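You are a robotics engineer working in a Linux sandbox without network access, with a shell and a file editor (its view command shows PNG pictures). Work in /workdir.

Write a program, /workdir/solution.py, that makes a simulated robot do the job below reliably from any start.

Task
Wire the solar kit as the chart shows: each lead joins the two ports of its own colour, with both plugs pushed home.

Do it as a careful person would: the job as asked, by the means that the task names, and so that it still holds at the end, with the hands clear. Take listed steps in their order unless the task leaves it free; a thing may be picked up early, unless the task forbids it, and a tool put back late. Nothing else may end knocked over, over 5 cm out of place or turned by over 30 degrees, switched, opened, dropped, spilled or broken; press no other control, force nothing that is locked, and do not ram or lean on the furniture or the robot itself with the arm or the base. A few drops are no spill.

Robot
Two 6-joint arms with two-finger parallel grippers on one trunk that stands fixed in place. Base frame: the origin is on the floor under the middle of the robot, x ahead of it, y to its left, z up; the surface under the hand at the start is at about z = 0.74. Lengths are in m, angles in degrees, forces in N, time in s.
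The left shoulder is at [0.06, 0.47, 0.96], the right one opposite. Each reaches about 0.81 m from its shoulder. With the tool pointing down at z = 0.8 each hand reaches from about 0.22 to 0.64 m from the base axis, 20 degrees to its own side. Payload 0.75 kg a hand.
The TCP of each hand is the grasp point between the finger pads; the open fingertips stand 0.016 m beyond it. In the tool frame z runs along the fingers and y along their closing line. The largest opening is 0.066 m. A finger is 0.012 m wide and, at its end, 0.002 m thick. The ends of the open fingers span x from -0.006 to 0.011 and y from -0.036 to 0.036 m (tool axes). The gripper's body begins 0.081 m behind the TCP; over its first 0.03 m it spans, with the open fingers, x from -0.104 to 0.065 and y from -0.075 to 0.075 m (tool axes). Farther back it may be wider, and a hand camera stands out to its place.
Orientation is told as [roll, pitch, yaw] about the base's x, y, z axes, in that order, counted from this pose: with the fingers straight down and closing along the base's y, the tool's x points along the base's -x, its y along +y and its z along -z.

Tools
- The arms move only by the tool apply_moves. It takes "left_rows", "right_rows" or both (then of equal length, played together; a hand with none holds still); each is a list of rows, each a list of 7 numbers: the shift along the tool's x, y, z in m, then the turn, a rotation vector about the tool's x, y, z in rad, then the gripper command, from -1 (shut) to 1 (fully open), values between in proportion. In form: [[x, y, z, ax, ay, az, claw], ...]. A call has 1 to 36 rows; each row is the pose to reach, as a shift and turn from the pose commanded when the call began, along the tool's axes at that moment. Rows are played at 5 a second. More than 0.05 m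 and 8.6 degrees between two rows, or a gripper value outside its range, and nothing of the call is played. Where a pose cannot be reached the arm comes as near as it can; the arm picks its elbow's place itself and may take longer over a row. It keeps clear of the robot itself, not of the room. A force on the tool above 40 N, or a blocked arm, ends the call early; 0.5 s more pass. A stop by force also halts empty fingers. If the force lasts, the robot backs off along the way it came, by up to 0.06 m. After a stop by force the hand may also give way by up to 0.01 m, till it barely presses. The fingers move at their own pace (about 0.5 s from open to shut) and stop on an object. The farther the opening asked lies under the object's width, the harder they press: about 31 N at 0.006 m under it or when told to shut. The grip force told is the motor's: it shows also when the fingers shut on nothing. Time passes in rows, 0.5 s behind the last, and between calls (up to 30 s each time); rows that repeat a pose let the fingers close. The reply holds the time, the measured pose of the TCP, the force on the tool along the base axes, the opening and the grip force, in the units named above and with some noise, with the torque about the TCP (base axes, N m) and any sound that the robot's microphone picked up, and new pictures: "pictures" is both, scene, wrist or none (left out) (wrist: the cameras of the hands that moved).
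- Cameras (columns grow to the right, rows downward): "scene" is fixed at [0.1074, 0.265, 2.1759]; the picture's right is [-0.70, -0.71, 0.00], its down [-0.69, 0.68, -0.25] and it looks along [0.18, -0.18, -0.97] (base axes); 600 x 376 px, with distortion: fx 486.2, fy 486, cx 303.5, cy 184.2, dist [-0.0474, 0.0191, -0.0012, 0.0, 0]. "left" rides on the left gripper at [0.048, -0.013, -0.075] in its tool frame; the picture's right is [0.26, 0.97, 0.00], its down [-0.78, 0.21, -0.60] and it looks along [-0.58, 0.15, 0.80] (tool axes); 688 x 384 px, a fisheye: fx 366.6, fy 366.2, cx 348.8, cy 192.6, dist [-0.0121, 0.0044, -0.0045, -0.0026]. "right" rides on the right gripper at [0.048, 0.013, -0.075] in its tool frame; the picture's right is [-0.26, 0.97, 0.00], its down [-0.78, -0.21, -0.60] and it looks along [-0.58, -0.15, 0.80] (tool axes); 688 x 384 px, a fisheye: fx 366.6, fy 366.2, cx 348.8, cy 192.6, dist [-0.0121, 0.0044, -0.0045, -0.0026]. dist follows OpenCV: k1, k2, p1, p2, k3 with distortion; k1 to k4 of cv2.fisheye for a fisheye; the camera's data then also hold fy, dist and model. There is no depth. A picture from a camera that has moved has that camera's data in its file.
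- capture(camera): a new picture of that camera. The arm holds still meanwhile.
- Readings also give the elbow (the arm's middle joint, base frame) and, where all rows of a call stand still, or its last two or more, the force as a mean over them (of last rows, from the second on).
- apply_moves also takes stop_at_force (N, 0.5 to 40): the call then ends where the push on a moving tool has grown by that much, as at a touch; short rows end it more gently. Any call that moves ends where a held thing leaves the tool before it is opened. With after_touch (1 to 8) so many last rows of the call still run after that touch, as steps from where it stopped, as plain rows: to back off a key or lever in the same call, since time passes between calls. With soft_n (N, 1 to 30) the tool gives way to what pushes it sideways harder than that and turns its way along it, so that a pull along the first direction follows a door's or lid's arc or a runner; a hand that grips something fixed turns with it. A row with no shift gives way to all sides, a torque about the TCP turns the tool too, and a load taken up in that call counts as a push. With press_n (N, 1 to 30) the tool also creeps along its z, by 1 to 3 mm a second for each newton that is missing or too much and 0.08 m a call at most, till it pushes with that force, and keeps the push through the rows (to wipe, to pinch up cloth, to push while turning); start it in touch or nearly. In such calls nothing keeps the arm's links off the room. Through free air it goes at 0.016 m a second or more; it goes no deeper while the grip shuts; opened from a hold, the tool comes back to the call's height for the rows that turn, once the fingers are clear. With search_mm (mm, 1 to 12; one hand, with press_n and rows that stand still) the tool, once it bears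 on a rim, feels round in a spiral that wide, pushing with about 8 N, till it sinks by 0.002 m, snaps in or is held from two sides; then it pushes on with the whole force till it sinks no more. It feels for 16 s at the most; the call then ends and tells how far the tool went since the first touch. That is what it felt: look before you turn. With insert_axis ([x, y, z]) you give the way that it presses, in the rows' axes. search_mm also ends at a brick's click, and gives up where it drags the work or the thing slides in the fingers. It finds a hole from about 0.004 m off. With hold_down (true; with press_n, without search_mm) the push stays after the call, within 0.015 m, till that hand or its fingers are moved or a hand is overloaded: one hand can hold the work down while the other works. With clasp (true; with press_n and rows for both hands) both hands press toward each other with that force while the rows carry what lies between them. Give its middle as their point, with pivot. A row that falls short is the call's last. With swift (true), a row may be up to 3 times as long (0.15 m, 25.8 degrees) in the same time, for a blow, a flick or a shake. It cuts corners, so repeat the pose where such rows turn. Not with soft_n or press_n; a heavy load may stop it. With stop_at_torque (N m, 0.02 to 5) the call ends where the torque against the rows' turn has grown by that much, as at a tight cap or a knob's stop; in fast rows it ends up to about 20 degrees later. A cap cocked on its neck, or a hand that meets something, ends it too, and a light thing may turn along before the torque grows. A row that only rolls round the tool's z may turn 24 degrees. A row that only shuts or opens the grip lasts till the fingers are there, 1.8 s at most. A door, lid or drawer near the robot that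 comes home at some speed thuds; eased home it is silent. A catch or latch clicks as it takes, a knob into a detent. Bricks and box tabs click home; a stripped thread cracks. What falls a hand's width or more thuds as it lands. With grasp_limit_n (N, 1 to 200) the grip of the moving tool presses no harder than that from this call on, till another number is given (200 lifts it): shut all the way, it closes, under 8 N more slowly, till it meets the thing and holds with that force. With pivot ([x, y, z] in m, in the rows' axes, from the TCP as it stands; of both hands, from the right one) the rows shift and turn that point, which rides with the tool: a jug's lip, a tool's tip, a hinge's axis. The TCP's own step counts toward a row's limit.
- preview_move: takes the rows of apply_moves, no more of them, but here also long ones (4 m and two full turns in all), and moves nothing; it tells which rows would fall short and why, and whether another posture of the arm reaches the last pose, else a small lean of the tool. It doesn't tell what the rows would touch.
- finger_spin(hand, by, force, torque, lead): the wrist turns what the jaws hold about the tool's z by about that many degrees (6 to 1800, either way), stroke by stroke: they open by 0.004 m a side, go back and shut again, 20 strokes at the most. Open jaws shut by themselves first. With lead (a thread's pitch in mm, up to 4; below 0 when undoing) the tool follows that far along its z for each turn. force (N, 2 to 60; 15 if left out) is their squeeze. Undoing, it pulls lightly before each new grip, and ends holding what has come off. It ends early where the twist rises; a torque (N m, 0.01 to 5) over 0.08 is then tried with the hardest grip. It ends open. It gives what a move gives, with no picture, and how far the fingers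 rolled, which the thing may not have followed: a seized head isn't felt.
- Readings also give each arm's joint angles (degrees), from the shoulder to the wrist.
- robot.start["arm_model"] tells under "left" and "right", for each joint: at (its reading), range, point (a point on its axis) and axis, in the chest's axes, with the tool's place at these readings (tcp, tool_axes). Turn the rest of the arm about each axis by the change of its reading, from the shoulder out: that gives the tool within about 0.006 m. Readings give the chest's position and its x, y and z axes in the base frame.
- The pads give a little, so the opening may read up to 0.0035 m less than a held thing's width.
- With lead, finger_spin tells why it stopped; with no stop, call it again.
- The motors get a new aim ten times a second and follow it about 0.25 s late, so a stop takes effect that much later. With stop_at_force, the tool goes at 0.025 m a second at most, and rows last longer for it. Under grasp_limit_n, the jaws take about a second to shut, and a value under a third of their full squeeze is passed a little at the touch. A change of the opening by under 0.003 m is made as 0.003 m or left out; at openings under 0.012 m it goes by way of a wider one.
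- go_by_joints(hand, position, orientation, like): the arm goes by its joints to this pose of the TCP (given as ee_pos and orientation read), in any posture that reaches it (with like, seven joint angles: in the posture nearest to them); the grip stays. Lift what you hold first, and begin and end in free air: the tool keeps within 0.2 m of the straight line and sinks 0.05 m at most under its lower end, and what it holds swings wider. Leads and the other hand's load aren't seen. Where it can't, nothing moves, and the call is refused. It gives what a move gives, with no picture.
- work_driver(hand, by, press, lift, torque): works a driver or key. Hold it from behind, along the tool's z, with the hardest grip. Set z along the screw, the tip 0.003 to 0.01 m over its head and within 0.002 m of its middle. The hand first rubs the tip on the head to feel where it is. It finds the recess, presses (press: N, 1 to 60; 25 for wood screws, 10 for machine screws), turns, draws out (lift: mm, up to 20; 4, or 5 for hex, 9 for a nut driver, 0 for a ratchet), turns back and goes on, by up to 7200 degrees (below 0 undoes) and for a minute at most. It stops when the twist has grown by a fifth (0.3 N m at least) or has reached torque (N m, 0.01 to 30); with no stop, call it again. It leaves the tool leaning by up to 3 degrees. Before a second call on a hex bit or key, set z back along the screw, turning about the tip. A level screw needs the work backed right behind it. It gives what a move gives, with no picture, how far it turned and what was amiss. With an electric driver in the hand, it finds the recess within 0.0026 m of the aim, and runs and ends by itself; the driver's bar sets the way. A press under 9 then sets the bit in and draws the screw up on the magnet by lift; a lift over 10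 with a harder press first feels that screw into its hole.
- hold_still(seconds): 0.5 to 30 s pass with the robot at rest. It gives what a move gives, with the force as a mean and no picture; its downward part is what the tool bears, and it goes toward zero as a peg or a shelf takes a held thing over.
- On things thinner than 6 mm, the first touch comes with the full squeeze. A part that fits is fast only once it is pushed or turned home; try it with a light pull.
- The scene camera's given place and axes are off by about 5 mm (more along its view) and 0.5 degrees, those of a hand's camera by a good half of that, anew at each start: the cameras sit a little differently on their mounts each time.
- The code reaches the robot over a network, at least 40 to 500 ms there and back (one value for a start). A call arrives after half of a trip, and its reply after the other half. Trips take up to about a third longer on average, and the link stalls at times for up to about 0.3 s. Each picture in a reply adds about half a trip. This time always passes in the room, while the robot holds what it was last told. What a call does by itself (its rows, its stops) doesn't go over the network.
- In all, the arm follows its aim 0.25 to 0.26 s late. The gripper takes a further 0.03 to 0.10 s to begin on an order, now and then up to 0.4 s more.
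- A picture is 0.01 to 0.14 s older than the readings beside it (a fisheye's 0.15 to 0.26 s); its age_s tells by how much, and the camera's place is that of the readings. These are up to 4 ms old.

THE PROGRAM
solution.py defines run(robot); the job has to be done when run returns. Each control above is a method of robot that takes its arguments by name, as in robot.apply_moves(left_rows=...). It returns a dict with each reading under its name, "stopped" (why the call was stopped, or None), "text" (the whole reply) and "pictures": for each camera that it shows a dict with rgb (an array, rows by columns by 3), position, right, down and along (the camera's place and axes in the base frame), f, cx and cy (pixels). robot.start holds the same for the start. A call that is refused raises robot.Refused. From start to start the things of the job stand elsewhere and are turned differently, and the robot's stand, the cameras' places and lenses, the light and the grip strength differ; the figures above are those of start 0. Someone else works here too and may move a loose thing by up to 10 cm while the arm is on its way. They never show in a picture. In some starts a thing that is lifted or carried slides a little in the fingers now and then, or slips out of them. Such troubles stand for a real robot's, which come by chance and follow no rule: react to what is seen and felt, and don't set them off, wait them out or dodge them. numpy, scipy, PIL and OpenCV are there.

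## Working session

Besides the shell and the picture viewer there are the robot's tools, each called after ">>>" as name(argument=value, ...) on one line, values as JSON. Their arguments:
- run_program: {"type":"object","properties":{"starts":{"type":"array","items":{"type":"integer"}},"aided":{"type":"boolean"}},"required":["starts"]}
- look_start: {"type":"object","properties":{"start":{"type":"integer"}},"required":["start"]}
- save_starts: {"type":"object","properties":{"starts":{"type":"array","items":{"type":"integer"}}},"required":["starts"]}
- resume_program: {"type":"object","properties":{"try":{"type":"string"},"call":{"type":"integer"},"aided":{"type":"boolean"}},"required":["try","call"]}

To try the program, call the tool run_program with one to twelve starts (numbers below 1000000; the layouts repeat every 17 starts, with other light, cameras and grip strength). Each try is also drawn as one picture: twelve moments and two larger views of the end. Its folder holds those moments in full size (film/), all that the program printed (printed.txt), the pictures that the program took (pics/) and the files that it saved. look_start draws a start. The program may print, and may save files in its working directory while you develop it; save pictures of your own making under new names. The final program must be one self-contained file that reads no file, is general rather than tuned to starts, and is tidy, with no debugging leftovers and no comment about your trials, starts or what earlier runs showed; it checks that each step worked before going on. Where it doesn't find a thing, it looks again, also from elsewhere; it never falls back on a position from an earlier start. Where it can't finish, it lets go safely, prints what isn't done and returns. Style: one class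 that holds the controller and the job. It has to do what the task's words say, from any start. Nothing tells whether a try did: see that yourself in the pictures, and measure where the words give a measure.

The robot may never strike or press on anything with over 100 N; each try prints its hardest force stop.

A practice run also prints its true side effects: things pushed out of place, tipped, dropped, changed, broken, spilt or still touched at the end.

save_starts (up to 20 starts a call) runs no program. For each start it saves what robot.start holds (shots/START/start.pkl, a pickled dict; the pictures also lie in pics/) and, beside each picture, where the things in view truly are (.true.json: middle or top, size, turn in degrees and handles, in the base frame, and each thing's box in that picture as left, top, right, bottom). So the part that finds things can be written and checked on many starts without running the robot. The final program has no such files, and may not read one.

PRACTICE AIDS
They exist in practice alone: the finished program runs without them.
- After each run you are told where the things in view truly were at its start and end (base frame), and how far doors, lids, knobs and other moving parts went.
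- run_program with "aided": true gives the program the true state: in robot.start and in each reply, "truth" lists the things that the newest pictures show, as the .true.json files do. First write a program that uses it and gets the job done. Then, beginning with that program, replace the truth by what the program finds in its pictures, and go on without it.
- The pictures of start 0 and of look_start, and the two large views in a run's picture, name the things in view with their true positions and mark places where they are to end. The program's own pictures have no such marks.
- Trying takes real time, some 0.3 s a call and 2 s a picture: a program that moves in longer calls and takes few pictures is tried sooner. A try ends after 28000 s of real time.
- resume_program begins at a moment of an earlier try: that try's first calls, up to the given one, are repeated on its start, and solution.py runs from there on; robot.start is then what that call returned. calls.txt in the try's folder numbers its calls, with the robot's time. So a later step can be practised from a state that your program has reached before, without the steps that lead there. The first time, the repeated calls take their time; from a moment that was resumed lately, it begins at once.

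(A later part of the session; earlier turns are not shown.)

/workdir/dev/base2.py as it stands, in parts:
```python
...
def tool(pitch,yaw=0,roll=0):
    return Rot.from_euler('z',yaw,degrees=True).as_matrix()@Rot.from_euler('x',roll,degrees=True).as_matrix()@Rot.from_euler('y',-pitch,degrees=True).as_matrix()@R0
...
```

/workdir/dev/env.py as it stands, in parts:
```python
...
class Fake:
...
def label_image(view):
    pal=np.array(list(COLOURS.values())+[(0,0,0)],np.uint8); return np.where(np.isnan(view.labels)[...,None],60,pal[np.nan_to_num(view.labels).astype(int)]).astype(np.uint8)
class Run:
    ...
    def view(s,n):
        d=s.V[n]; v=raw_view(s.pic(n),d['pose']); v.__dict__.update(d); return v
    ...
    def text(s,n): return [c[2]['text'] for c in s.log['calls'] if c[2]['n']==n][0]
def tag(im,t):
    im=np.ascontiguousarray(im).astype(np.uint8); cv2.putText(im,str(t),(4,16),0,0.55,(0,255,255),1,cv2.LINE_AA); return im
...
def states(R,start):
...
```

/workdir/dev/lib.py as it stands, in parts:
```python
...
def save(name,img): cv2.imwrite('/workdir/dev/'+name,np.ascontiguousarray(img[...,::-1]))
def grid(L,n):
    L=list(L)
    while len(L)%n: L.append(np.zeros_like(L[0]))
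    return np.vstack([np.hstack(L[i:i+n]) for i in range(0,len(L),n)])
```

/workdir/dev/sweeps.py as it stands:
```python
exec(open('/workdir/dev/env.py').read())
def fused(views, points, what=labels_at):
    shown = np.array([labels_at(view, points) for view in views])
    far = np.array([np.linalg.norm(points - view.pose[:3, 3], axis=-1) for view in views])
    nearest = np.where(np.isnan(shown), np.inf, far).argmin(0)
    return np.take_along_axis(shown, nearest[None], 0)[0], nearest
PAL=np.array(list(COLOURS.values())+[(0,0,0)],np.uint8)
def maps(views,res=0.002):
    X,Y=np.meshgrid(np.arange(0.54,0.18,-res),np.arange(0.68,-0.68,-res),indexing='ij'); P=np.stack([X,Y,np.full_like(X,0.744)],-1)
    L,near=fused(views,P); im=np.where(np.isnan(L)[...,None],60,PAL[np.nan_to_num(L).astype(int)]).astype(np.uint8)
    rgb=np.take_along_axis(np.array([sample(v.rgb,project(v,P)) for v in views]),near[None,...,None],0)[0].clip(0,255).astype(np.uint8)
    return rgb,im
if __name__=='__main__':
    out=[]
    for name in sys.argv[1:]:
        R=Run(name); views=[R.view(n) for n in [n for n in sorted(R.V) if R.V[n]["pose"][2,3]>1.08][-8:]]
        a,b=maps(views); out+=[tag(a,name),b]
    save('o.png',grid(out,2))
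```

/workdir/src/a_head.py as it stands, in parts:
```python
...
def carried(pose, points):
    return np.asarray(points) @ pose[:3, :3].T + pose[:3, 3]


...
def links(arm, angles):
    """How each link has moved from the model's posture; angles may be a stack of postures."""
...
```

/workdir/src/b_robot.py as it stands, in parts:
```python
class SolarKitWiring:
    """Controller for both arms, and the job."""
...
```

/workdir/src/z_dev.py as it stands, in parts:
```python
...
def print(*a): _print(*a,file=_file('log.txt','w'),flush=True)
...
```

```bash
cd /workdir && python dev/cords.py 019_start4 019_start11 019_start26 019_start14 019_start30 019_start32 2>&1 | cut -c1-200; cat dev/env.py
```

```text
 4  62 r pur (227,   8) lean -30 tilt   0 | before low  0.1 Fz   3 | after low -0.5 Fz   5 op  2.1 
 4  90 l whi (287, -48) lean  -0 tilt   0 | before low -1.0 Fz   4 | after low -1.8 Fz   5 op  2.3 
 4 118 r ora (348,-346) lean  -0 tilt  -0 | before low  0.5 Fz  17 | after low  0.3 Fz  14 op  2.3 
 4 147 r blu (270,-270) lean  -0 tilt   0 | before low -0.0 Fz  13 | after low -0.1 Fz   9 op  2.5 
 4 195 l red (240,-109) lean  31 tilt   0 | before low -1.5 Fz   5 | after low -0.7 Fz   5 op  2.1 
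 4 223 l ora (364, 122) lean  -0 tilt  -0 | before low -0.6 Fz   4 | after low -1.3 Fz   8 op  2.1 
 4 251 r ora (248,-116) lean  -0 tilt -12 | before low  0.1 Fz   5 | after low  0.9 Fz   5 op  2.9 
 4 279 l gre (257, 283) lean -15 tilt   0 | before low -1.0 Fz   7 | after low -1.0 Fz   9 op  2.1 
 4 307 r gre (246,   0) lean  -0 tilt -12 | before low -1.0 Fz   6 | after low  0.1 Fz   8 op  2.9 
 4 335 l yel (238, 359) lean -30 tilt  -0 | before low -0.7 Fz  10 | after low -0.9 Fz  11 op  2.1 
 4 364 l red (243, 454) lean -30 tilt   0 | before low -0.2 Fz  10 | after low -0.2 Fz  11 op  2.1 
11  63 l gre (232, 252) lean -30 tilt   0 | before low -0.3 Fz   7 | after low -0.4 Fz   8 op  2.5 
11  92 l yel (250, 223) lean   0 tilt -12 | before low -0.6 Fz  12 | after low -0.4 Fz   5 op  1.9 
11 120 r blu (256,-360) lean -15 tilt   0 | before low  0.1 Fz  15 | after low -0.0 Fz  14 op  2.8 
11 149 r pur (228, 140) lean  45 tilt  -0 | before low -0.9 Fz   6 | after low -1.0 Fz   5 op  1.9 
11 177 r whi (238,-123) lean  45 tilt  -0 | before low -0.9 Fz   7 | after low -0.9 Fz   7 op  2.2 
11 206 r ora (512,-185) lean  44 tilt  12 | before low -0.2 Fz   6 | after low  1.4 Fz   6 op  2.5 
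11 235 r blu (233,-253) lean  45 tilt  -0 | before low -0.8 Fz  12 | after low -0.9 Fz  10 op  2.2 
11 263 l red (413, 196) lean  -0 tilt  -0 | before low  0.2 Fz   9 | after low  0.1 Fz  10 op  2.5 
11 292 l gre (242, 458) lean -30 tilt   0 | before low -0.4 Fz   6 | after low -0.5 Fz   8 op  2.2 
11 320 r gre (242,  22) lean   0 tilt  12 | before low -1.3 Fz   8 | after low -0.2 Fz   7 op  3.1 
11 466 r ora (353,-124) lean   0 tilt   0 | before low -0.3 Fz   8 | after low -0.2 Fz   8 op  1.9 
11 616 r gre (384,-215) lean  -0 tilt   0 | before low -0.2 Fz   9 | after low  0.0 Fz  10 op  1.9 
26  41 r pur (233,  99) lean -30 tilt -12 | before low  1.4 Fz   9 | after low  4.2 Fz   7 op  0.0 
26  84 r pur (245,  81) lean -30 tilt   0 | before low  1.5 Fz  10 | after low  1.5 Fz   6 op  2.3 
26 113 l whi (217,  15) lean  45 tilt   0 | before low  0.3 Fz   8 | after low  0.1 Fz   7 op  2.3 
26 142 l gre (255, 330) lean -15 tilt  -0 | before low  0.8 Fz  12 | after low  0.8 Fz  13 op  2.9 
26 171 l yel (259, 242) lean   0 tilt  -0 | before low  0.7 Fz  17 | after low  0.8 Fz  15 op  2.3 
26 200 l red (276,-130) lean -30 tilt  -0 | before low  0.8 Fz   6 | after low  0.8 Fz   5 op  2.2 
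26 228 r ora (220,-290) lean -30 tilt   0 | before low  1.0 Fz  14 | after low  1.1 Fz  12 op  2.0 
26 257 r blu (230,-161) lean -30 tilt   0 | before low  1.4 Fz   7 | after low  1.4 Fz   8 op  2.3 
26 286 r gre (239,   2) lean -15 tilt -12 | before low  1.2 Fz  10 | after low  2.0 Fz   6 op  2.3 
26 697 r pur (239,-479) lean -30 tilt   0 | before low  1.0 Fz  14 | after low  1.1 Fz  15 op  2.2 
14  42 l red (274,-109) lean -30 tilt   0 | before low  2.5 Fz   9 | after low  2.3 Fz   8 op  2.2 
14  71 r ora (275,-401) lean  -0 tilt  -0 | before low -0.6 Fz   9 | after low -0.6 Fz   7 op  2.2 
14 101 r pur (257, 184) lean  45 tilt  -0 | before low -1.7 Fz   6 | after low -1.6 Fz   4 op  2.2 
14 130 l whi (257,   3) lean   0 tilt  -0 | before low  2.0 Fz   8 | after low  2.0 Fz  12 op  2.2 
14 158 r blu (224,-157) lean -30 tilt  -0 | before low -0.4 Fz   4 | after low -0.8 Fz   6 op  2.2 
14 186 l gre (272, 307) lean  -0 tilt  -0 | before low  1.8 Fz  24 | after low  1.8 Fz  30 op  2.4 
14 214 r gre (239, -25) lean  -0 tilt -12 | before low -1.4 Fz   3 | after low -0.5 Fz   7 op  3.1 
14 274 l yel (282, 354) lean  -0 tilt  -0 | before low  1.8 Fz  20 | after low  1.8 Fz  15 op  2.2 
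14 303 l red (243, 455) lean -30 tilt   0 | before low  2.3 Fz  28 | after low  2.3 Fz  30 op  2.6 
14 638 l yel (224, 425) lean -30 tilt   0 | before low  2.6 Fz  26 | after low  2.3 Fz   2 op  8.8 53
30  41 r pur (292, 125) lean  30 tilt   0 | before low  1.8 Fz   6 | after low  1.8 Fz   6 op  2.3 
30  69 l red (286, -42) lean  -0 tilt   0 | before low  0.2 Fz   8 | after low  0.4 Fz   8 op  2.7 
30  97 r ora (288,-311) lean  -1 tilt   0 | before low  1.5 Fz  28 | after low  1.4 Fz  30 op  2.7 
30 125 r blu (249,-420) lean -15 tilt  -0 | before low  1.9 Fz  26 | after low  1.9 Fz   6 op  9.5 64
30 147 r blu (262,-439) lean  -0 tilt  -0 | before low  1.6 Fz  32 | after low  2.1 Fz   0 op 13.3 60
30 169 r blu (240,-414) lean -30 tilt -11 | before low  1.8 Fz  26 | after low  2.4 Fz  19 op  1.9 
30 198 l whi (427,  37) lean   0 tilt   1 | before low 13.9 Fz  24 | after low 13.4 Fz  22 op  0.0 
30 221 l whi (429,  -7) lean -15 tilt   1 | before low  0.4 Fz   4 | after low -0.0 Fz   5 op 11.4 
30 244 l yel (241, 159) lean -30 tilt  -0 | before low  0.9 Fz   7 | after low  1.1 Fz   6 op  2.3 
30 273 l red (247, 463) lean -30 tilt  -0 | before low  1.3 Fz  13 | after low  1.2 Fz  16 op  2.3 
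30 302 l yel (245, 127) lean   0 tilt -12 | before low  0.8 Fz  11 | after low  1.8 Fz   9 op  3.0 
30 331 l whi (385,  52) lean   0 tilt  -0 | before low -0.0 Fz   7 | after low -0.2 Fz   7 op  4.9 
30 360 l whi (393, 147) lean   0 tilt  -0 | before low  0.1 Fz   7 | after low  0.1 Fz   6 op  2.3 
30 389 l gre (231, 305) lean -31 tilt  -0 | before low  1.3 Fz  19 | after low  1.4 Fz  15 op  2.3 
30 417 r gre (238, -36) lean  45 tilt  -0 | before low  1.9 Fz  13 | after low  1.8 Fz  -1 op  7.6 43
30 440 r gre (247, -46) lean -15 tilt  -0 | before low  2.4 Fz  16 | after low  2.4 Fz  14 op  2.7 
30 468 l yel (244, 474) lean  30 tilt   0 | before low  0.7 Fz  14 | after low  0.6 Fz  15 op  2.7 
32  41 l gre (246, 474) lean -15 tilt   0 | before low -0.8 Fz   4 | after low -0.9 Fz   5 op  2.8 
32  69 l yel (278, 311) lean  -0 tilt  -0 | before low -0.6 Fz   5 | after low -0.7 Fz  10 op  2.1 
32  98 l red (242, -33) lean -30 tilt  -1 | before low  2.2 Fz  10 | after low  2.2 Fz   8 op  2.1 
32 126 r ora (292,-532) lean  -0 tilt  -0 | before low -0.1 Fz  12 | after low -0.2 Fz   3 op  3.8 40
32 155 r pur (254, 107) lean -30 tilt  -0 | before low  0.6 Fz   8 | after low  0.3 Fz   6 op  2.1 
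32 183 r blu (276,-279) lean   0 tilt  -0 | before low  0.1 Fz   8 | after low  0.1 Fz   7 op  2.4 
32 211 l whi (241, -14) lean  -0 tilt  12 | before low -1.3 Fz   5 | after low -0.7 Fz   7 op  3.2 
32 240 l red (242, 246) lean  -0 tilt  12 | before low -0.9 Fz  11 | after low -0.2 Fz   7 op  3.2 
32 269 r pur (456,-446) lean  -2 tilt  -0 | before low 10.2 Fz  29 | after low 11.0 Fz  30 op 15.0 
32 291 l gre (242, 480) lean  15 tilt  12 | before low -1.4 Fz   7 | after low -0.1 Fz   6 op  2.4 
32 319 r gre (260,  20) lean   0 tilt  12 | before low -0.2 Fz  22 | after low -0.3 Fz  17 op  1.8 
32 443 r ora (248,-139) lean   0 tilt -12 | before low -0.2 Fz  24 | after low  0.5 Fz  22 op  2.8 
32 559 r ora (360,-106) lean  -0 tilt  -0 | before low  0.3 Fz  21 | after low  0.3 Fz  20 op  2.4 
32 856 l red (378, 211) lean  -0 tilt  -0 | before low -0.7 Fz  10 | after low -0.8 Fz  10 op  2.4 
import sys,time,glob; sys.path.insert(0,'/workdir/dev')
from lib import *
exec(''.join(open(f).read() for f in sorted(glob.glob('/workdir/src/[ab]_*.py'))))
np.set_printoptions(suppress=True,precision=2,linewidth=220)
class Fake:
    def __init__(s,i): s.start=load(i)
def raw_view(p,pose=None):
    read=np.eye(4); read[:3,:3]=Rotation.from_matrix(np.array([p['right'],p['down'],p['along']]).T).as_matrix(); read[:3,3]=p['position']
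    v=Record(rgb=np.asarray(p['rgb'],np.float32),pose=read if pose is None else pose,lens=np.r_[np.flip(p['dist']),1.0],focal=np.array([p['f'],p['fy']]),middle=np.array([p['cx'],p['cy']]),likeness={})
    v.smooth=cv2.GaussianBlur(v.rgb,(0,0),0.7); v.labels=lead_pixels(v.smooth); return v
def overlay(im,view,fit,M=np.eye(3)[:2],col=(0,255,255),r=3):
    eye=carried(inverse(fit.pose),view.pose[:3,3]); pts,_=plug_outline(eye); uv=project(view,carried(fit.pose,pts))
    T=lambda p:tuple(np.round((M@np.r_[p,1])*4).astype(int))
    for p in uv: cv2.circle(im,T(p),r,col,-1,cv2.LINE_AA,2)
    cv2.circle(im,T(project(view,carried(fit.pose,(BODY[0]+PIN_LENGTH,0,0)))),10,(255,0,255),1,cv2.LINE_AA,2)
def draw(view,fit,size=300,text='',wide=0.033):
    c=project(view,fit.pose[:3,3]); span=wide/distance(fit.pose,view.pose)*view.focal[0]; k=size/2/span
    M=np.array([[-k,0,size/2+k*c[0]],[0,-k,size/2+k*c[1]]]); im=cv2.warpAffine(view.rgb,M,(size,size),flags=cv2.INTER_CUBIC).clip(0,255).astype(np.uint8)
    overlay(im,view,fit,M); cv2.putText(im,'%s %.2f'%(text,fit.score),(4,14),0,0.45,(255,255,255),1,cv2.LINE_AA); return im
def label_image(view):
    pal=np.array(list(COLOURS.values())+[(0,0,0)],np.uint8); return np.where(np.isnan(view.labels)[...,None],60,pal[np.nan_to_num(view.labels).astype(int)]).astype(np.uint8)
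class Run:
    def __init__(s,name):
        s.dir=sorted(glob.glob(f'/workdir/runs/{name}*'))[0]; s.log=pickle.load(open(s.dir+'/log.pkl','rb')); s.V={v['n']:v for v in s.log['views']}
    def pic(s,n):
        if 'pics' in s.log: p=dict(s.log['pics'][n])
        else:
            with open(s.dir+'/pics.pkl','rb') as f: f.seek(s.log['index'][n]); p=pickle.load(f)
        p['rgb']=cv2.imdecode(p['rgb'],1); return p
    def view(s,n):
        d=s.V[n]; v=raw_view(s.pic(n),d['pose']); v.__dict__.update(d); return v
    def scenes(s): return [n for n in s.log.get('pics') or s.log['index'] if n not in s.V]
    def fits(s,caller=None): return [Record(**f) for f in s.log['fits'] if caller is None or f['caller'] in caller]
    def text(s,n): return [c[2]['text'] for c in s.log['calls'] if c[2]['n']==n][0]
def tag(im,t):
    im=np.ascontiguousarray(im).astype(np.uint8); cv2.putText(im,str(t),(4,16),0,0.55,(0,255,255),1,cv2.LINE_AA); return im
def top(view,x=(0.2,0.6),y=(-0.3,0.3),res=0.001,z=0.745):
    X,Y=np.meshgrid(np.arange(x[1],x[0],-res),np.arange(y[1],y[0],-res),indexing='ij')
    return sample(view.rgb,project(view,np.stack([X,Y,np.full_like(X,z)],-1))).clip(0,255).astype(np.uint8)
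def states(R,start):
    w=SolarKitWiring(Fake(start)); out=[]
    for n,(name,k,rep) in enumerate(R.log['calls'],1):
        w.reading={**w.reading,**rep}
        if name!='apply_moves': continue
        whole=not rep['stopped'] and 'out of reach' not in rep['text']
        for hand in HANDS:
            rows=k.get(hand+'_rows')
            if not rows: continue
            w.aim[hand]=w.aim[hand]@frame(rows[-1][:3],rows[-1][3:6]) if whole else w.read_pose(hand)
            arm=w.arm[hand]; q=w.joints(hand); chain=np.array(links(arm,q)); tool=w.read_pose(hand)
            axes=np.einsum('nij,nj->ni',chain[:,:3,:3],arm.axes); pts=np.einsum('nij,nj->ni',chain[:,:3,:3],arm.points)+chain[:,:3,3]
            J=np.vstack([np.cross(axes,tool[:3,3]-pts).T,axes.T]); W=np.r_[rep[hand+'_force'],rep[hand+'_moment']]
            out.append(Record(n=n,hand=hand,whole=whole,q=q,J=J,W=W,tau=-J.T@W,dq=np.linalg.solve(J,gap(w.aim[hand],tool)),aim=w.aim[hand],tool=tool,rows=len(rows),text=rep['text']))
    return out
```

```bash
cd /workdir && grep -n -E "sweep|CARRY|not where|alone" runs/019_start14/log.txt | cut -c1-220 | head -40; cat dev/sw.py; grep -n -E "sweep|CARRY|not where|alone" runs/019_start30/log.txt | cut -c1-220 | head -44
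```

```text
3: 34    48   sweep ora(485,-416|218) whi(472,13|221) gre(461,395|221<<) red(486,-111|219) blu(406,-252|204) yel(454,280|219<<) pur(462,153|219)
4: 35    48 CARRY left red at [ 277. -114.] 1 len 242 to [244. 494.] worth 7.6/-39.7
7: 63   115   sweep ora(486,-414|220) whi(473,12|223) gre(461,394|221<<) red(444,484|199) blu(406,-251|200) yel(454,279|220<<) pur(461,151|220)
8: 64   115 CARRY right orange at [ 276. -396.] -5 len 242 to [ 247. -127.] worth 10.0/5.9
11: 92   179   sweep ora(452,-120|218*) whi(473,13|221) gre(461,394|220<<) red(445,485|201) blu(406,-250|202) yel(454,279|220<<) pur(461,152|219)
12: 93   179 CARRY right purple at [255. 188.] -8 len 242 to [ 249. -487.] worth 1.4/30.4
15:122   243   sweep ora(451,-120|219*) whi(473,13|223) gre(461,394|222<<) red(445,485|201) blu(406,-251|201) yel(454,280|220<<) pur(459,-491|225*)
16:123   243 CARRY left white at [259.   8.] 1 len 242 to [245. 123.] worth 9.2/17.8
19:151   300   sweep ora(451,-121|218*) whi(452,126|223*) gre(462,394|221<<) red(445,483|198) blu(406,-251|201) yel(454,279|220<) pur(458,-491|218*)
20:152   300 CARRY right blue at [ 222. -164.] -28 len 242 to [ 249. -357.] worth 6.5/15.4
23:179   351   sweep ora(450,-121|217*) whi(451,126|222*) gre(461,393|220<<) red(444,483|203) blu(457,-340|218*) yel(454,280|220<<) pur(459,-492|222*)
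24:180   351 CARRY left green at [274. 311.] 20 len 242 to [246.  -1.] worth 10.0/-44.5
27:207   404   sweep ora(451,-120|218*) whi(451,126|222*) gre(446,-0|221) red(445,482|201) blu(457,-339|219*) yel(444,291|232) pur(459,-493|222*)
28:208   404 CARRY right green at [237. -21.] 6 len 242 to [ 249. -247.] worth 6.3/20.0
31:235   462   sweep ora(452,-120|219*) whi(452,125|223*) gre(459,-233|216*) red(444,483|201) blu(457,-340|217*) yel(444,292|227) pur(458,-493|224*)
32:236   462 CARRY left yellow at [254. 320.] -4 len 242 to [242. 366.] worth 8.8/1.8
33:the yellow cord is not where it was
34:251   483   sweep ora(451,-121|219*) whi(452,125|221*) gre(460,-233|218*) red(444,482|198) blu(457,-340|217*) yel(444,291|226) pur(458,-493|217*)
35:252   483 CARRY left yellow at [245. 338.] -11 len 242 to [245. 372.] worth 6.4/3.4
36:the yellow cord is not where it was
37:267   511   sweep ora(451,-121|218*) whi(452,126|224*) gre(460,-233|216*) red(444,482|196) blu(457,-340|218*) yel(444,292|225<) pur(459,-492|220*)
38:268   511 CARRY left yellow at [270. 339.] -14 len 242 to [247. 366.] worth 10.0/-2.1
41:295   562   sweep ora(451,-121|218*) whi(453,124|226*) gre(460,-233|217*) red(445,485|199) blu(458,-340|219*) yel(421,363|212*) pur(458,-492|224*)
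42:296   562 CARRY left red at [241. 464.] 8 len 242 to [245. 242.] worth 7.6/20.0
45:324   617   sweep ora(451,-121|219*) whi(451,126|222*) gre(459,-233|216*) red(444,231|216*) blu(457,-341|217*) yel(421,363|211*) pur(457,-492|220*)
163:631  1104   sweep yel(421,363|214*) pur(457,-490|223*)
164:632  1104 CARRY left yellow at [219. 416.] -17 len 242 to [243. 373.] worth 3.7/6.2
166:the fingers did not get the yellow cord alone
# sw.py RUN:N ... : the sweep that ended nearest to call N
exec(open('/workdir/dev/sweeps.py').read().split("if __name__")[0])
out=[]
for a in sys.argv[1:]:
    name,n=a.split(':'); R=Run(name); e=min((e for e in R.log['events'] if e['kind']=='sweep'),key=lambda e:abs(e['n']-int(n)))
    a,b=maps([R.view(n) for n in e['views']]); b=np.ascontiguousarray(b); a=np.ascontiguousarray(a)
    px=lambda p:(int(round((0.68-p[1])/0.002)),int(round((0.54-p[0])/0.002)))
    for l in e['leads'].values():
        for p in l['points'][l['along']<0.001]: cv2.circle(b,px(p),0,(0,255,255),-1)
    for c in R.log['events']:
        if c['kind']=='carry' and 0<=c['n']-e['n']<3: cv2.circle(b,px(c['spot'][:3,3]),5,(255,0,255),1)
    out+=[tag(a,'%s %d'%(name,e['n'])),b]
save('o.png',grid(out,2))
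3: 34    55   sweep ora(483,-373|222<<) whi(416,25|208) gre(419,356|220) red(471,-138|218) blu(402,-278|200) yel(435,238|218) pur(495,106|221<<)
4: 35    55 CARRY right purple at [295. 121.] -8 len 242 to [ 244. -486.] worth 5.1/0.4
7: 62   118   sweep ora(483,-373|221<<) whi(229,43|202) gre(419,357|219) red(470,-137|218) blu(402,-278|199) yel(436,237|217) pur(441,-473|201*)
8: 63   118 CARRY left red at [283. -45.] -26 len 242 to [246. 488.] worth 10.0/-23.4
11: 90   184   sweep ora(483,-374|223<<) whi(229,42|206) gre(419,357|220) red(453,487|220) blu(402,-278|199) yel(436,236|217) pur(441,-473|196*)
12: 91   184 CARRY right orange at [ 291. -317.] -22 len 242 to [ 245. -123.] worth 10.0/-7.9
15:118   241   sweep ora(438,-120|218*) whi(230,42|200) gre(419,357|220) red(453,486|213) blu(415,-286|221) yel(436,237|217) pur(440,-473|196*)
16:119   241 CARRY right blue at [ 251. -416.] 37 len 242 to [ 241. -368.] worth 8.4/13.8
18:the fingers did not get the blue cord alone
20:140   282   sweep ora(438,-119|219*) whi(230,43|206) gre(419,357|220) red(453,487|215) blu(409,-291|220) yel(436,237|218) pur(441,-473|198*)
21:141   282 CARRY right blue at [ 261. -432.] 46 len 242 to [ 242. -370.] worth 8.0/13.0
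23:the fingers did not get the blue cord alone
25:162   320   sweep ora(438,-120|218*) whi(228,43|206) gre(419,357|220) red(453,487|216) blu(405,-296|220) yel(436,238|218) pur(440,-472|196*)
26:163   320 CARRY right blue at [ 234. -407.] 29 len 242 to [ 242. -373.] worth 4.0/9.1
29:190   384   sweep ora(438,-120|218*) whi(230,43|200) gre(419,357|220) red(453,487|220) blu(444,-367|215*) yel(434,239|217) pur(441,-471|211*)
30:191   384 CARRY left white at [429.  41.] -172 len 242 to [246. 126.] worth 10.0/-59.1
32:the fingers did not get the white cord alone
34:213   426   sweep ora(438,-120|218*) whi(229,45|202) gre(419,356|219) red(453,487|219) blu(444,-368|215*) yel(435,239|217) pur(440,-471|203*)
35:214   426 CARRY left white at [425. -11.] 154 len 242 to [242. 125.] worth 8.4/-60.5
37:the fingers did not get the white cord alone
39:236   467   sweep ora(438,-120|219*) whi(229,38|202) gre(419,356|220) red(453,486|218) blu(444,-367|217*) yel(435,239|218) pur(440,-470|204*)
40:237   467 CARRY left yellow at [239. 165.] 21 len 242 to [243. 118.] worth 7.3/-65.9
43:265   529   sweep ora(438,-120|218*) whi(229,38|202) gre(419,357|219) red(453,487|218) blu(444,-368|218*) yel(447,119|213) pur(440,-471|203*)
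44:266   529 CARRY left red at [244. 470.] 6 len 242 to [246. 238.] worth 7.6/-44.8
47:294   590   sweep ora(438,-119|219*) whi(229,38|202) gre(419,357|220<<) red(449,244|220*) blu(444,-368|217*) yel(446,119|212) pur(441,-474|203*)
48:295   590 CARRY left yellow at [240. 130.] -2 len 242 to [247. 480.] worth 6.4/-24.7
51:323   653   sweep ora(438,-120|219*) whi(229,42|200) gre(419,357|220<<) red(449,244|219*) blu(443,-367|213*) yel(452,481|211) pur(440,-470|203*)
52:324   653 CARRY left white at [388.  49.] -159 len 242 to [246. 122.] worth 10.0/13.8
55:352   717   sweep ora(438,-120|220*) whi(324,47|205) gre(419,357|220<<) red(450,245|220*) blu(444,-367|215*) yel(453,481|214) pur(440,-471|200*)
56:353   717 CARRY left white at [389. 149.] -127 len 242 to [246. 128.] worth 10.0/12.5
59:381   781   sweep ora(438,-120|219*) whi(449,121|222*) gre(419,357|220<<) red(450,244|220*) blu(443,-367|212*) yel(453,481|213) pur(440,-470|202*)
60:382   781 CARRY left green at [228. 299.] 12 len 242 to [244.   3.] worth 5.0/-51.0
63:410   846   sweep ora(438,-120|219*) whi(449,121|221*) gre(438,18|217) red(450,244|219*) blu(444,-368|218*) yel(453,481|209) pur(441,-473|202*)
64:411   846 CARRY right green at [232. -32.] 13 len 242 to [ 241. -250.] worth 4.6/19.0
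66:the fingers did not get the green cord alone
68:432   883   sweep ora(438,-119|218*) whi(449,121|221*) gre(439,16|217) red(449,246|219*) blu(443,-368|216*) yel(453,481|209) pur(441,-473|202*)
69:433   883 CARRY right green at [243. -44.] 20 len 242 to [ 241. -248.] worth 5.8/19.8
72:461   949   sweep ora(438,-120|218*) whi(449,121|220*) gre(433,-273|217*) red(450,245|219*) blu(443,-368|216*) yel(453,478|210) pur(441,-473|196*)
73:462   949 CARRY left yellow at [245. 474.] 3 len 242 to [245. 364.] worth 7.6/16.2
76:489  1011   sweep ora(438,-120|218*) whi(449,121|222*) gre(433,-272|216*) red(449,244|219*) blu(444,-368|217*) yel(443,358|214*) pur(441,-473|194*)
```

```bash
cd /workdir && python dev/sw.py 019_start14:235 019_start14:251 019_start30:190 019_start30:323 && python - <<'E'
exec(open('/workdir/dev/env.py').read())
R=Run('019_start14')
ns=[n for n in R.V if 236<n<268 and R.V[n]['caller']=='carry']
out=[]
for n in ns:
    v=R.view(n); out+=[tag(v.rgb,n),label_image(v)]
save('o2.png',grid(out,2))
E
```

```text
(no output)
```

View /workdir/dev/o.png

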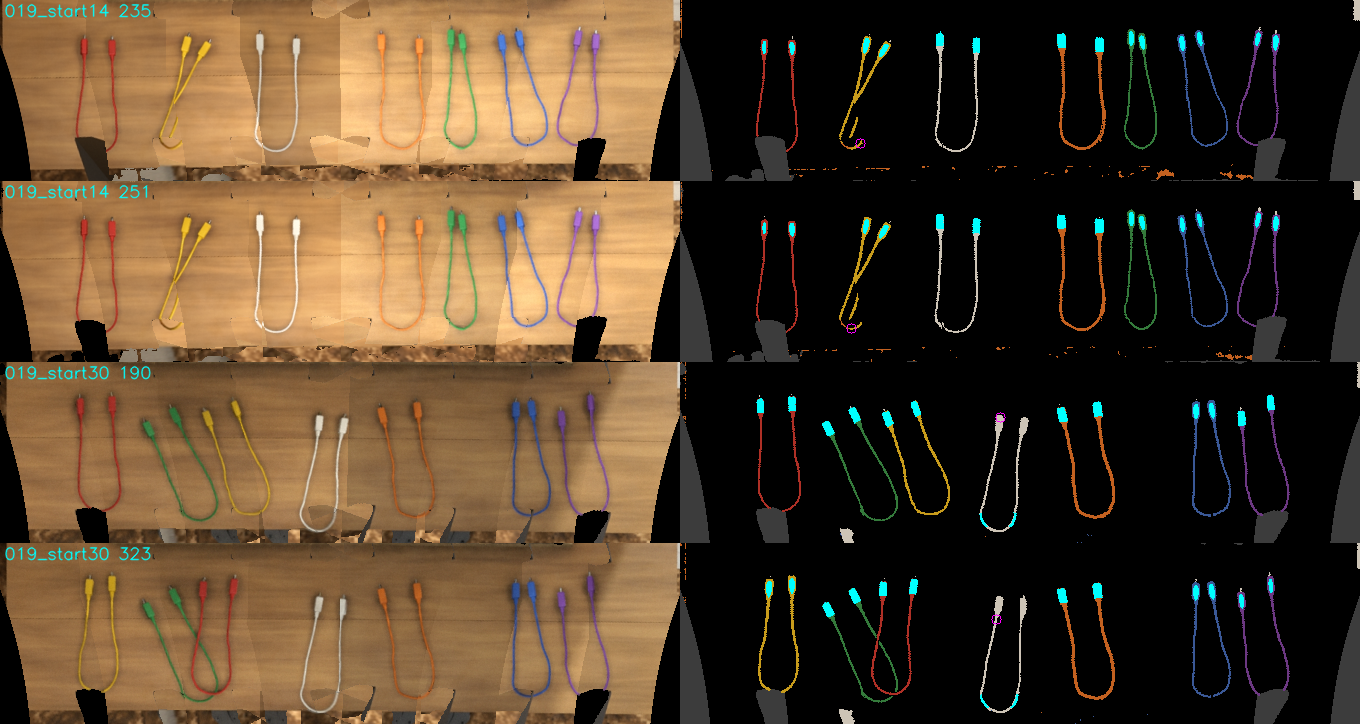

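View /workdir/dev/o2.png

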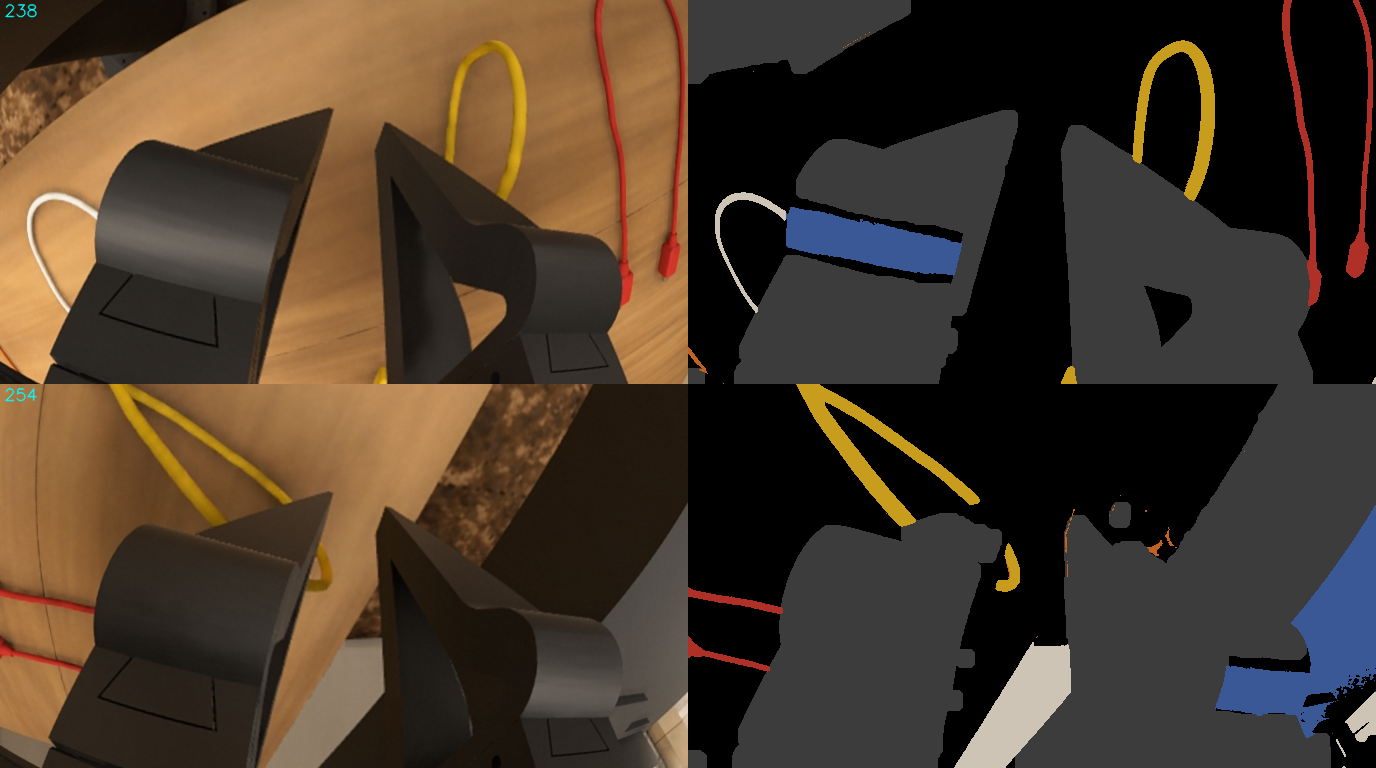

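```bash
cd /workdir && cat > dev/t.py <<'E'
exec(open('/workdir/dev/env.py').read())
rows=[]
for name in ['019_start4','019_start11','019_start26','019_start14','019_start30']:
    R=Run(name); start=int(R.dir.split('start')[-1]); w=SolarKitWiring(Fake(start)); w.errors=R.log['end']['errors']; w.face=R.log['end']['face']
    S={(s.n,s.hand):s for s in states(R,start)}
    calls={c[2]['n']:c for c in R.log['calls']}
    for e in R.log['events']:
        if e['kind']!='carry': continue
        h=e['hand']; prev=[]
        for n in range(e['n']+1,e['n']+12):
            if (n,h) not in S: continue
            s=S[n,h]; arm=w.arm[h]
            ch=links(arm,s.q); wrist=carried(ch[3],arm.points[4]); elbow=carried(ch[1],arm.points[2])
            if 'body' in s.text or "robot's" in s.text: print('BODY',name,n,h,(s.tool[:3,3]*1000).round(),'wrist',(wrist*1000).round(),'elbow',(elbow*1000).round(),np.degrees(s.q).round(),s.tool[:3,:3].T.round(2).tolist(), s.text.split('\n')[0][:300])
            if calls[n][1][h+'_rows'][0][6]==-1:
                a,b=prev[-2:]
                print('%2d %3d %s P%s wrist%s | 10mm: dz %5.1f Fz %3.0f | 0mm: dz %5.1f Fz %3.0f'%(start,n,h[0],(s.tool[:3,3]*1000).round(),(wrist*1000).round(),(a.aim-a.tool)[2,3]*1000,a.W[2],(b.aim-b.tool)[2,3]*1000,b.W[2]), 'STOP' if not s.whole else ''); break
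            prev.append(s)
E
python dev/t.py
```

```text
 4  62 r P[221.  -6. 747.] wrist[312. -10. 925.] | 10mm: dz  -4.4 Fz   4 | 0mm: dz  -4.8 Fz   3 
 4  90 l P[280. -46. 754.] wrist[278. -51. 953.] | 10mm: dz  -4.1 Fz   4 | 0mm: dz  -4.3 Fz   4 
 4 118 r P[ 339. -351.  756.] wrist[ 340. -341.  956.] | 10mm: dz  -3.1 Fz   4 | 0mm: dz  -5.0 Fz  17 
 4 147 r P[ 263. -278.  756.] wrist[ 262. -269.  956.] | 10mm: dz  -3.8 Fz   5 | 0mm: dz  -4.7 Fz  13 
BODY 019_start4 174 left [ 226. -116.  758.] wrist [288.   9. 901.] elbow [ 183.  220. 1087.] [  64.   54.   74.   62.   39. -100.] [[0.34, 0.63, -0.7], [0.89, -0.46, 0.02], [-0.31, -0.63, -0.72]] t: 301.3
 4 195 l P[ 229. -106.  755.] wrist[285. -27. 930.] | 10mm: dz   1.3 Fz   5 | 0mm: dz   2.0 Fz   5 
 4 223 l P[356. 123. 755.] wrist[357. 117. 955.] | 10mm: dz  -2.7 Fz   4 | 0mm: dz  -3.4 Fz   4 
 4 251 r P[ 242. -128.  755.] wrist[ 276. -130.  951.] | 10mm: dz  -5.9 Fz   4 | 0mm: dz  -5.9 Fz   5 
 4 279 l P[252. 286. 757.] wrist[277. 236. 949.] | 10mm: dz  -0.9 Fz   4 | 0mm: dz  -0.9 Fz   7 
 4 307 r P[243. -11. 753.] wrist[274.   8. 950.] | 10mm: dz  -5.7 Fz   3 | 0mm: dz  -5.3 Fz   6 
 4 335 l P[229. 358. 756.] wrist[295. 435. 928.] | 10mm: dz   0.5 Fz   5 | 0mm: dz   0.3 Fz  10 
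 4 364 l P[240. 455. 758.] wrist[301. 371. 928.] | 10mm: dz   2.3 Fz   4 | 0mm: dz   1.1 Fz  10 
11  63 l P[237. 255. 752.] wrist[300. 179. 926.] | 10mm: dz  -3.8 Fz   4 | 0mm: dz  -4.3 Fz   7 
11  92 l P[252. 226. 754.] wrist[289. 222. 950.] | 10mm: dz  -4.1 Fz   5 | 0mm: dz  -4.6 Fz  12 
11 120 r P[ 263. -361.  757.] wrist[ 280. -412.  950.] | 10mm: dz  -3.0 Fz   5 | 0mm: dz  -3.9 Fz  15 
11 149 r P[242. 144. 766.] wrist[312.  13. 899.] | 10mm: dz  -0.8 Fz   6 | 0mm: dz  -0.7 Fz   6 
11 177 r P[ 254. -123.  759.] wrist[ 302. -256.  900.] | 10mm: dz  -3.8 Fz   5 | 0mm: dz  -3.8 Fz   7 
11 206 r P[ 508. -192.  752.] wrist[ 395. -119.  899.] | 10mm: dz  -1.8 Fz   5 | 0mm: dz  -2.5 Fz   6 
11 235 r P[ 247. -253.  758.] wrist[ 303. -381.  900.] | 10mm: dz  -4.2 Fz   4 | 0mm: dz  -4.5 Fz  12 
11 263 l P[416. 196. 754.] wrist[411. 191. 954.] | 10mm: dz  -5.0 Fz   5 | 0mm: dz  -6.0 Fz   9 
11 292 l P[248. 460. 755.] wrist[291. 369. 927.] | 10mm: dz  -2.0 Fz   3 | 0mm: dz  -2.5 Fz   6 
11 320 r P[243.  28. 760.] wrist[293.  14. 952.] | 10mm: dz  -4.2 Fz   3 | 0mm: dz  -4.7 Fz   8 
11 466 r P[ 355. -120.  757.] wrist[ 360. -131.  956.] | 10mm: dz  -8.8 Fz   4 | 0mm: dz  -9.8 Fz   8 
11 616 r P[ 386. -213.  757.] wrist[ 387. -223.  956.] | 10mm: dz  -7.6 Fz   5 | 0mm: dz  -8.5 Fz   9 
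26  41 r P[226.  94. 754.] wrist[298.  22. 926.] | 10mm: dz  -2.7 Fz   6 | 0mm: dz  -4.8 Fz   9 
BODY 019_start26 63 right [226. 105. 763.] wrist [285. -25. 904.] elbow [ 182. -227. 1100.] [ 63.  52.  79.  66.  37. -83.] [[-0.02, -0.74, -0.67], [-0.96, -0.18, 0.23], [-0.29, 0.65, -0.7]] t: 92.2
26  84 r P[239.  76. 751.] wrist[311.  15. 927.] | 10mm: dz   1.0 Fz   5 | 0mm: dz  -1.1 Fz  10 
26 113 l P[216.  12. 762.] wrist[313. 122. 899.] | 10mm: dz  -2.0 Fz   6 | 0mm: dz  -3.2 Fz   8 
26 142 l P[252. 331. 757.] wrist[283. 286. 949.] | 10mm: dz  -4.3 Fz   4 | 0mm: dz  -5.9 Fz  12 
26 171 l P[257. 243. 756.] wrist[262. 242. 956.] | 10mm: dz  -6.0 Fz   4 | 0mm: dz  -7.4 Fz  17 
26 200 l P[ 274. -129.  756.] wrist[286. -29. 928.] | 10mm: dz  -3.7 Fz   5 | 0mm: dz  -5.1 Fz   6 
26 228 r P[ 221. -296.  756.] wrist[ 304. -233.  927.] | 10mm: dz   0.7 Fz   4 | 0mm: dz  -1.4 Fz  14 
26 257 r P[ 230. -167.  756.] wrist[307. -99. 927.] | 10mm: dz  -1.9 Fz   4 | 0mm: dz  -3.5 Fz   7 
26 286 r P[235.  -2. 755.] wrist[281. -40. 945.] | 10mm: dz  -0.3 Fz   6 | 0mm: dz  -3.2 Fz  10 
26 697 r P[ 234. -479.  756.] wrist[ 294. -563.  928.] | 10mm: dz   0.9 Fz   2 | 0mm: dz  -1.6 Fz  14 
14  42 l P[ 267. -111.  758.] wrist[274. -12. 931.] | 10mm: dz   1.8 Fz   6 | 0mm: dz  -2.3 Fz   9 
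14  71 r P[ 265. -407.  757.] wrist[ 273. -401.  956.] | 10mm: dz  -0.7 Fz   6 | 0mm: dz  -2.5 Fz   9 
14 101 r P[249. 176. 746.] wrist[268.  43. 895.] | 10mm: dz  -1.4 Fz   6 | 0mm: dz  -0.7 Fz   6 
14 130 l P[250.   2. 759.] wrist[258.   0. 959.] | 10mm: dz  -4.4 Fz   4 | 0mm: dz  -7.5 Fz   8 
14 158 r P[ 223. -169.  756.] wrist[295. -90. 925.] | 10mm: dz  -5.0 Fz   4 | 0mm: dz  -5.3 Fz   4 
14 186 l P[268. 305. 756.] wrist[275. 304. 955.] | 10mm: dz  -3.2 Fz   5 | 0mm: dz  -6.3 Fz  24 
14 214 r P[238. -38. 753.] wrist[279. -26. 948.] | 10mm: dz  -6.2 Fz   5 | 0mm: dz  -5.7 Fz   3 
14 274 l P[279. 352. 755.] wrist[285. 352. 955.] | 10mm: dz  -2.9 Fz   5 | 0mm: dz  -5.7 Fz  20 
14 303 l P[240. 453. 756.] wrist[310. 375. 927.] | 10mm: dz  -2.4 Fz   5 | 0mm: dz  -6.1 Fz  28 
14 638 l P[225. 418. 758.] wrist[305. 488. 926.] | 10mm: dz  -2.1 Fz   5 | 0mm: dz  -5.8 Fz  26 STOP
30  41 r P[280. 131. 761.] wrist[244.  37. 934.] | 10mm: dz  -1.9 Fz   3 | 0mm: dz  -4.7 Fz   6 
30  69 l P[285. -37. 757.] wrist[287. -42. 957.] | 10mm: dz  -3.0 Fz   4 | 0mm: dz  -4.9 Fz   8 
30  97 r P[ 287. -307.  756.] wrist[ 286. -302.  955.] | 10mm: dz  -3.8 Fz   5 | 0mm: dz  -6.6 Fz  28 
30 125 r P[ 248. -419.  755.] wrist[ 282. -458.  948.] | 10mm: dz  -2.5 Fz   6 | 0mm: dz  -5.0 Fz  26 STOP
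30 147 r P[ 263. -436.  756.] wrist[ 265. -433.  955.] | 10mm: dz  -0.6 Fz   5 | 0mm: dz  -3.4 Fz  32 STOP
30 169 r P[ 236. -414.  754.] wrist[ 299. -498.  923.] | 10mm: dz  -0.0 Fz   4 | 0mm: dz  -3.1 Fz  26 
30 198 l P[425.  42. 770.] wrist[425.  40. 969.] | 10mm: dz -13.9 Fz  10 | 0mm: dz -26.6 Fz  24 
30 221 l P[428.  -2. 756.] wrist[376.  -2. 949.] | 10mm: dz -10.8 Fz   7 | 0mm: dz  -9.9 Fz   4 
30 244 l P[241. 163. 759.] wrist[290.  70. 928.] | 10mm: dz  -7.4 Fz   4 | 0mm: dz  -9.1 Fz   7 
30 273 l P[247. 467. 758.] wrist[295. 374. 927.] | 10mm: dz  -3.0 Fz   4 | 0mm: dz  -4.8 Fz  13 
30 302 l P[243. 130. 759.] wrist[287. 129. 953.] | 10mm: dz  -9.8 Fz   5 | 0mm: dz -10.6 Fz  11 
30 331 l P[383.  57. 756.] wrist[386.  51. 956.] | 10mm: dz -11.5 Fz   4 | 0mm: dz -12.2 Fz   7 
30 360 l P[391. 152. 756.] wrist[394. 148. 956.] | 10mm: dz  -9.2 Fz   5 | 0mm: dz -10.4 Fz   7 
30 389 l P[228. 303. 757.] wrist[299. 382. 927.] | 10mm: dz  -6.4 Fz   5 | 0mm: dz  -8.2 Fz  19 
30 417 r P[224. -34. 757.] wrist[ 300. -152.  900.] | 10mm: dz   4.3 Fz   6 | 0mm: dz   1.0 Fz  13 STOP
30 440 r P[240. -44. 756.] wrist[276. -73. 951.] | 10mm: dz  -3.1 Fz   4 | 0mm: dz  -7.2 Fz  16 
30 468 l P[244. 478. 761.] wrist[292. 386. 931.] | 10mm: dz  -1.3 Fz   4 | 0mm: dz  -2.6 Fz  14 
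```

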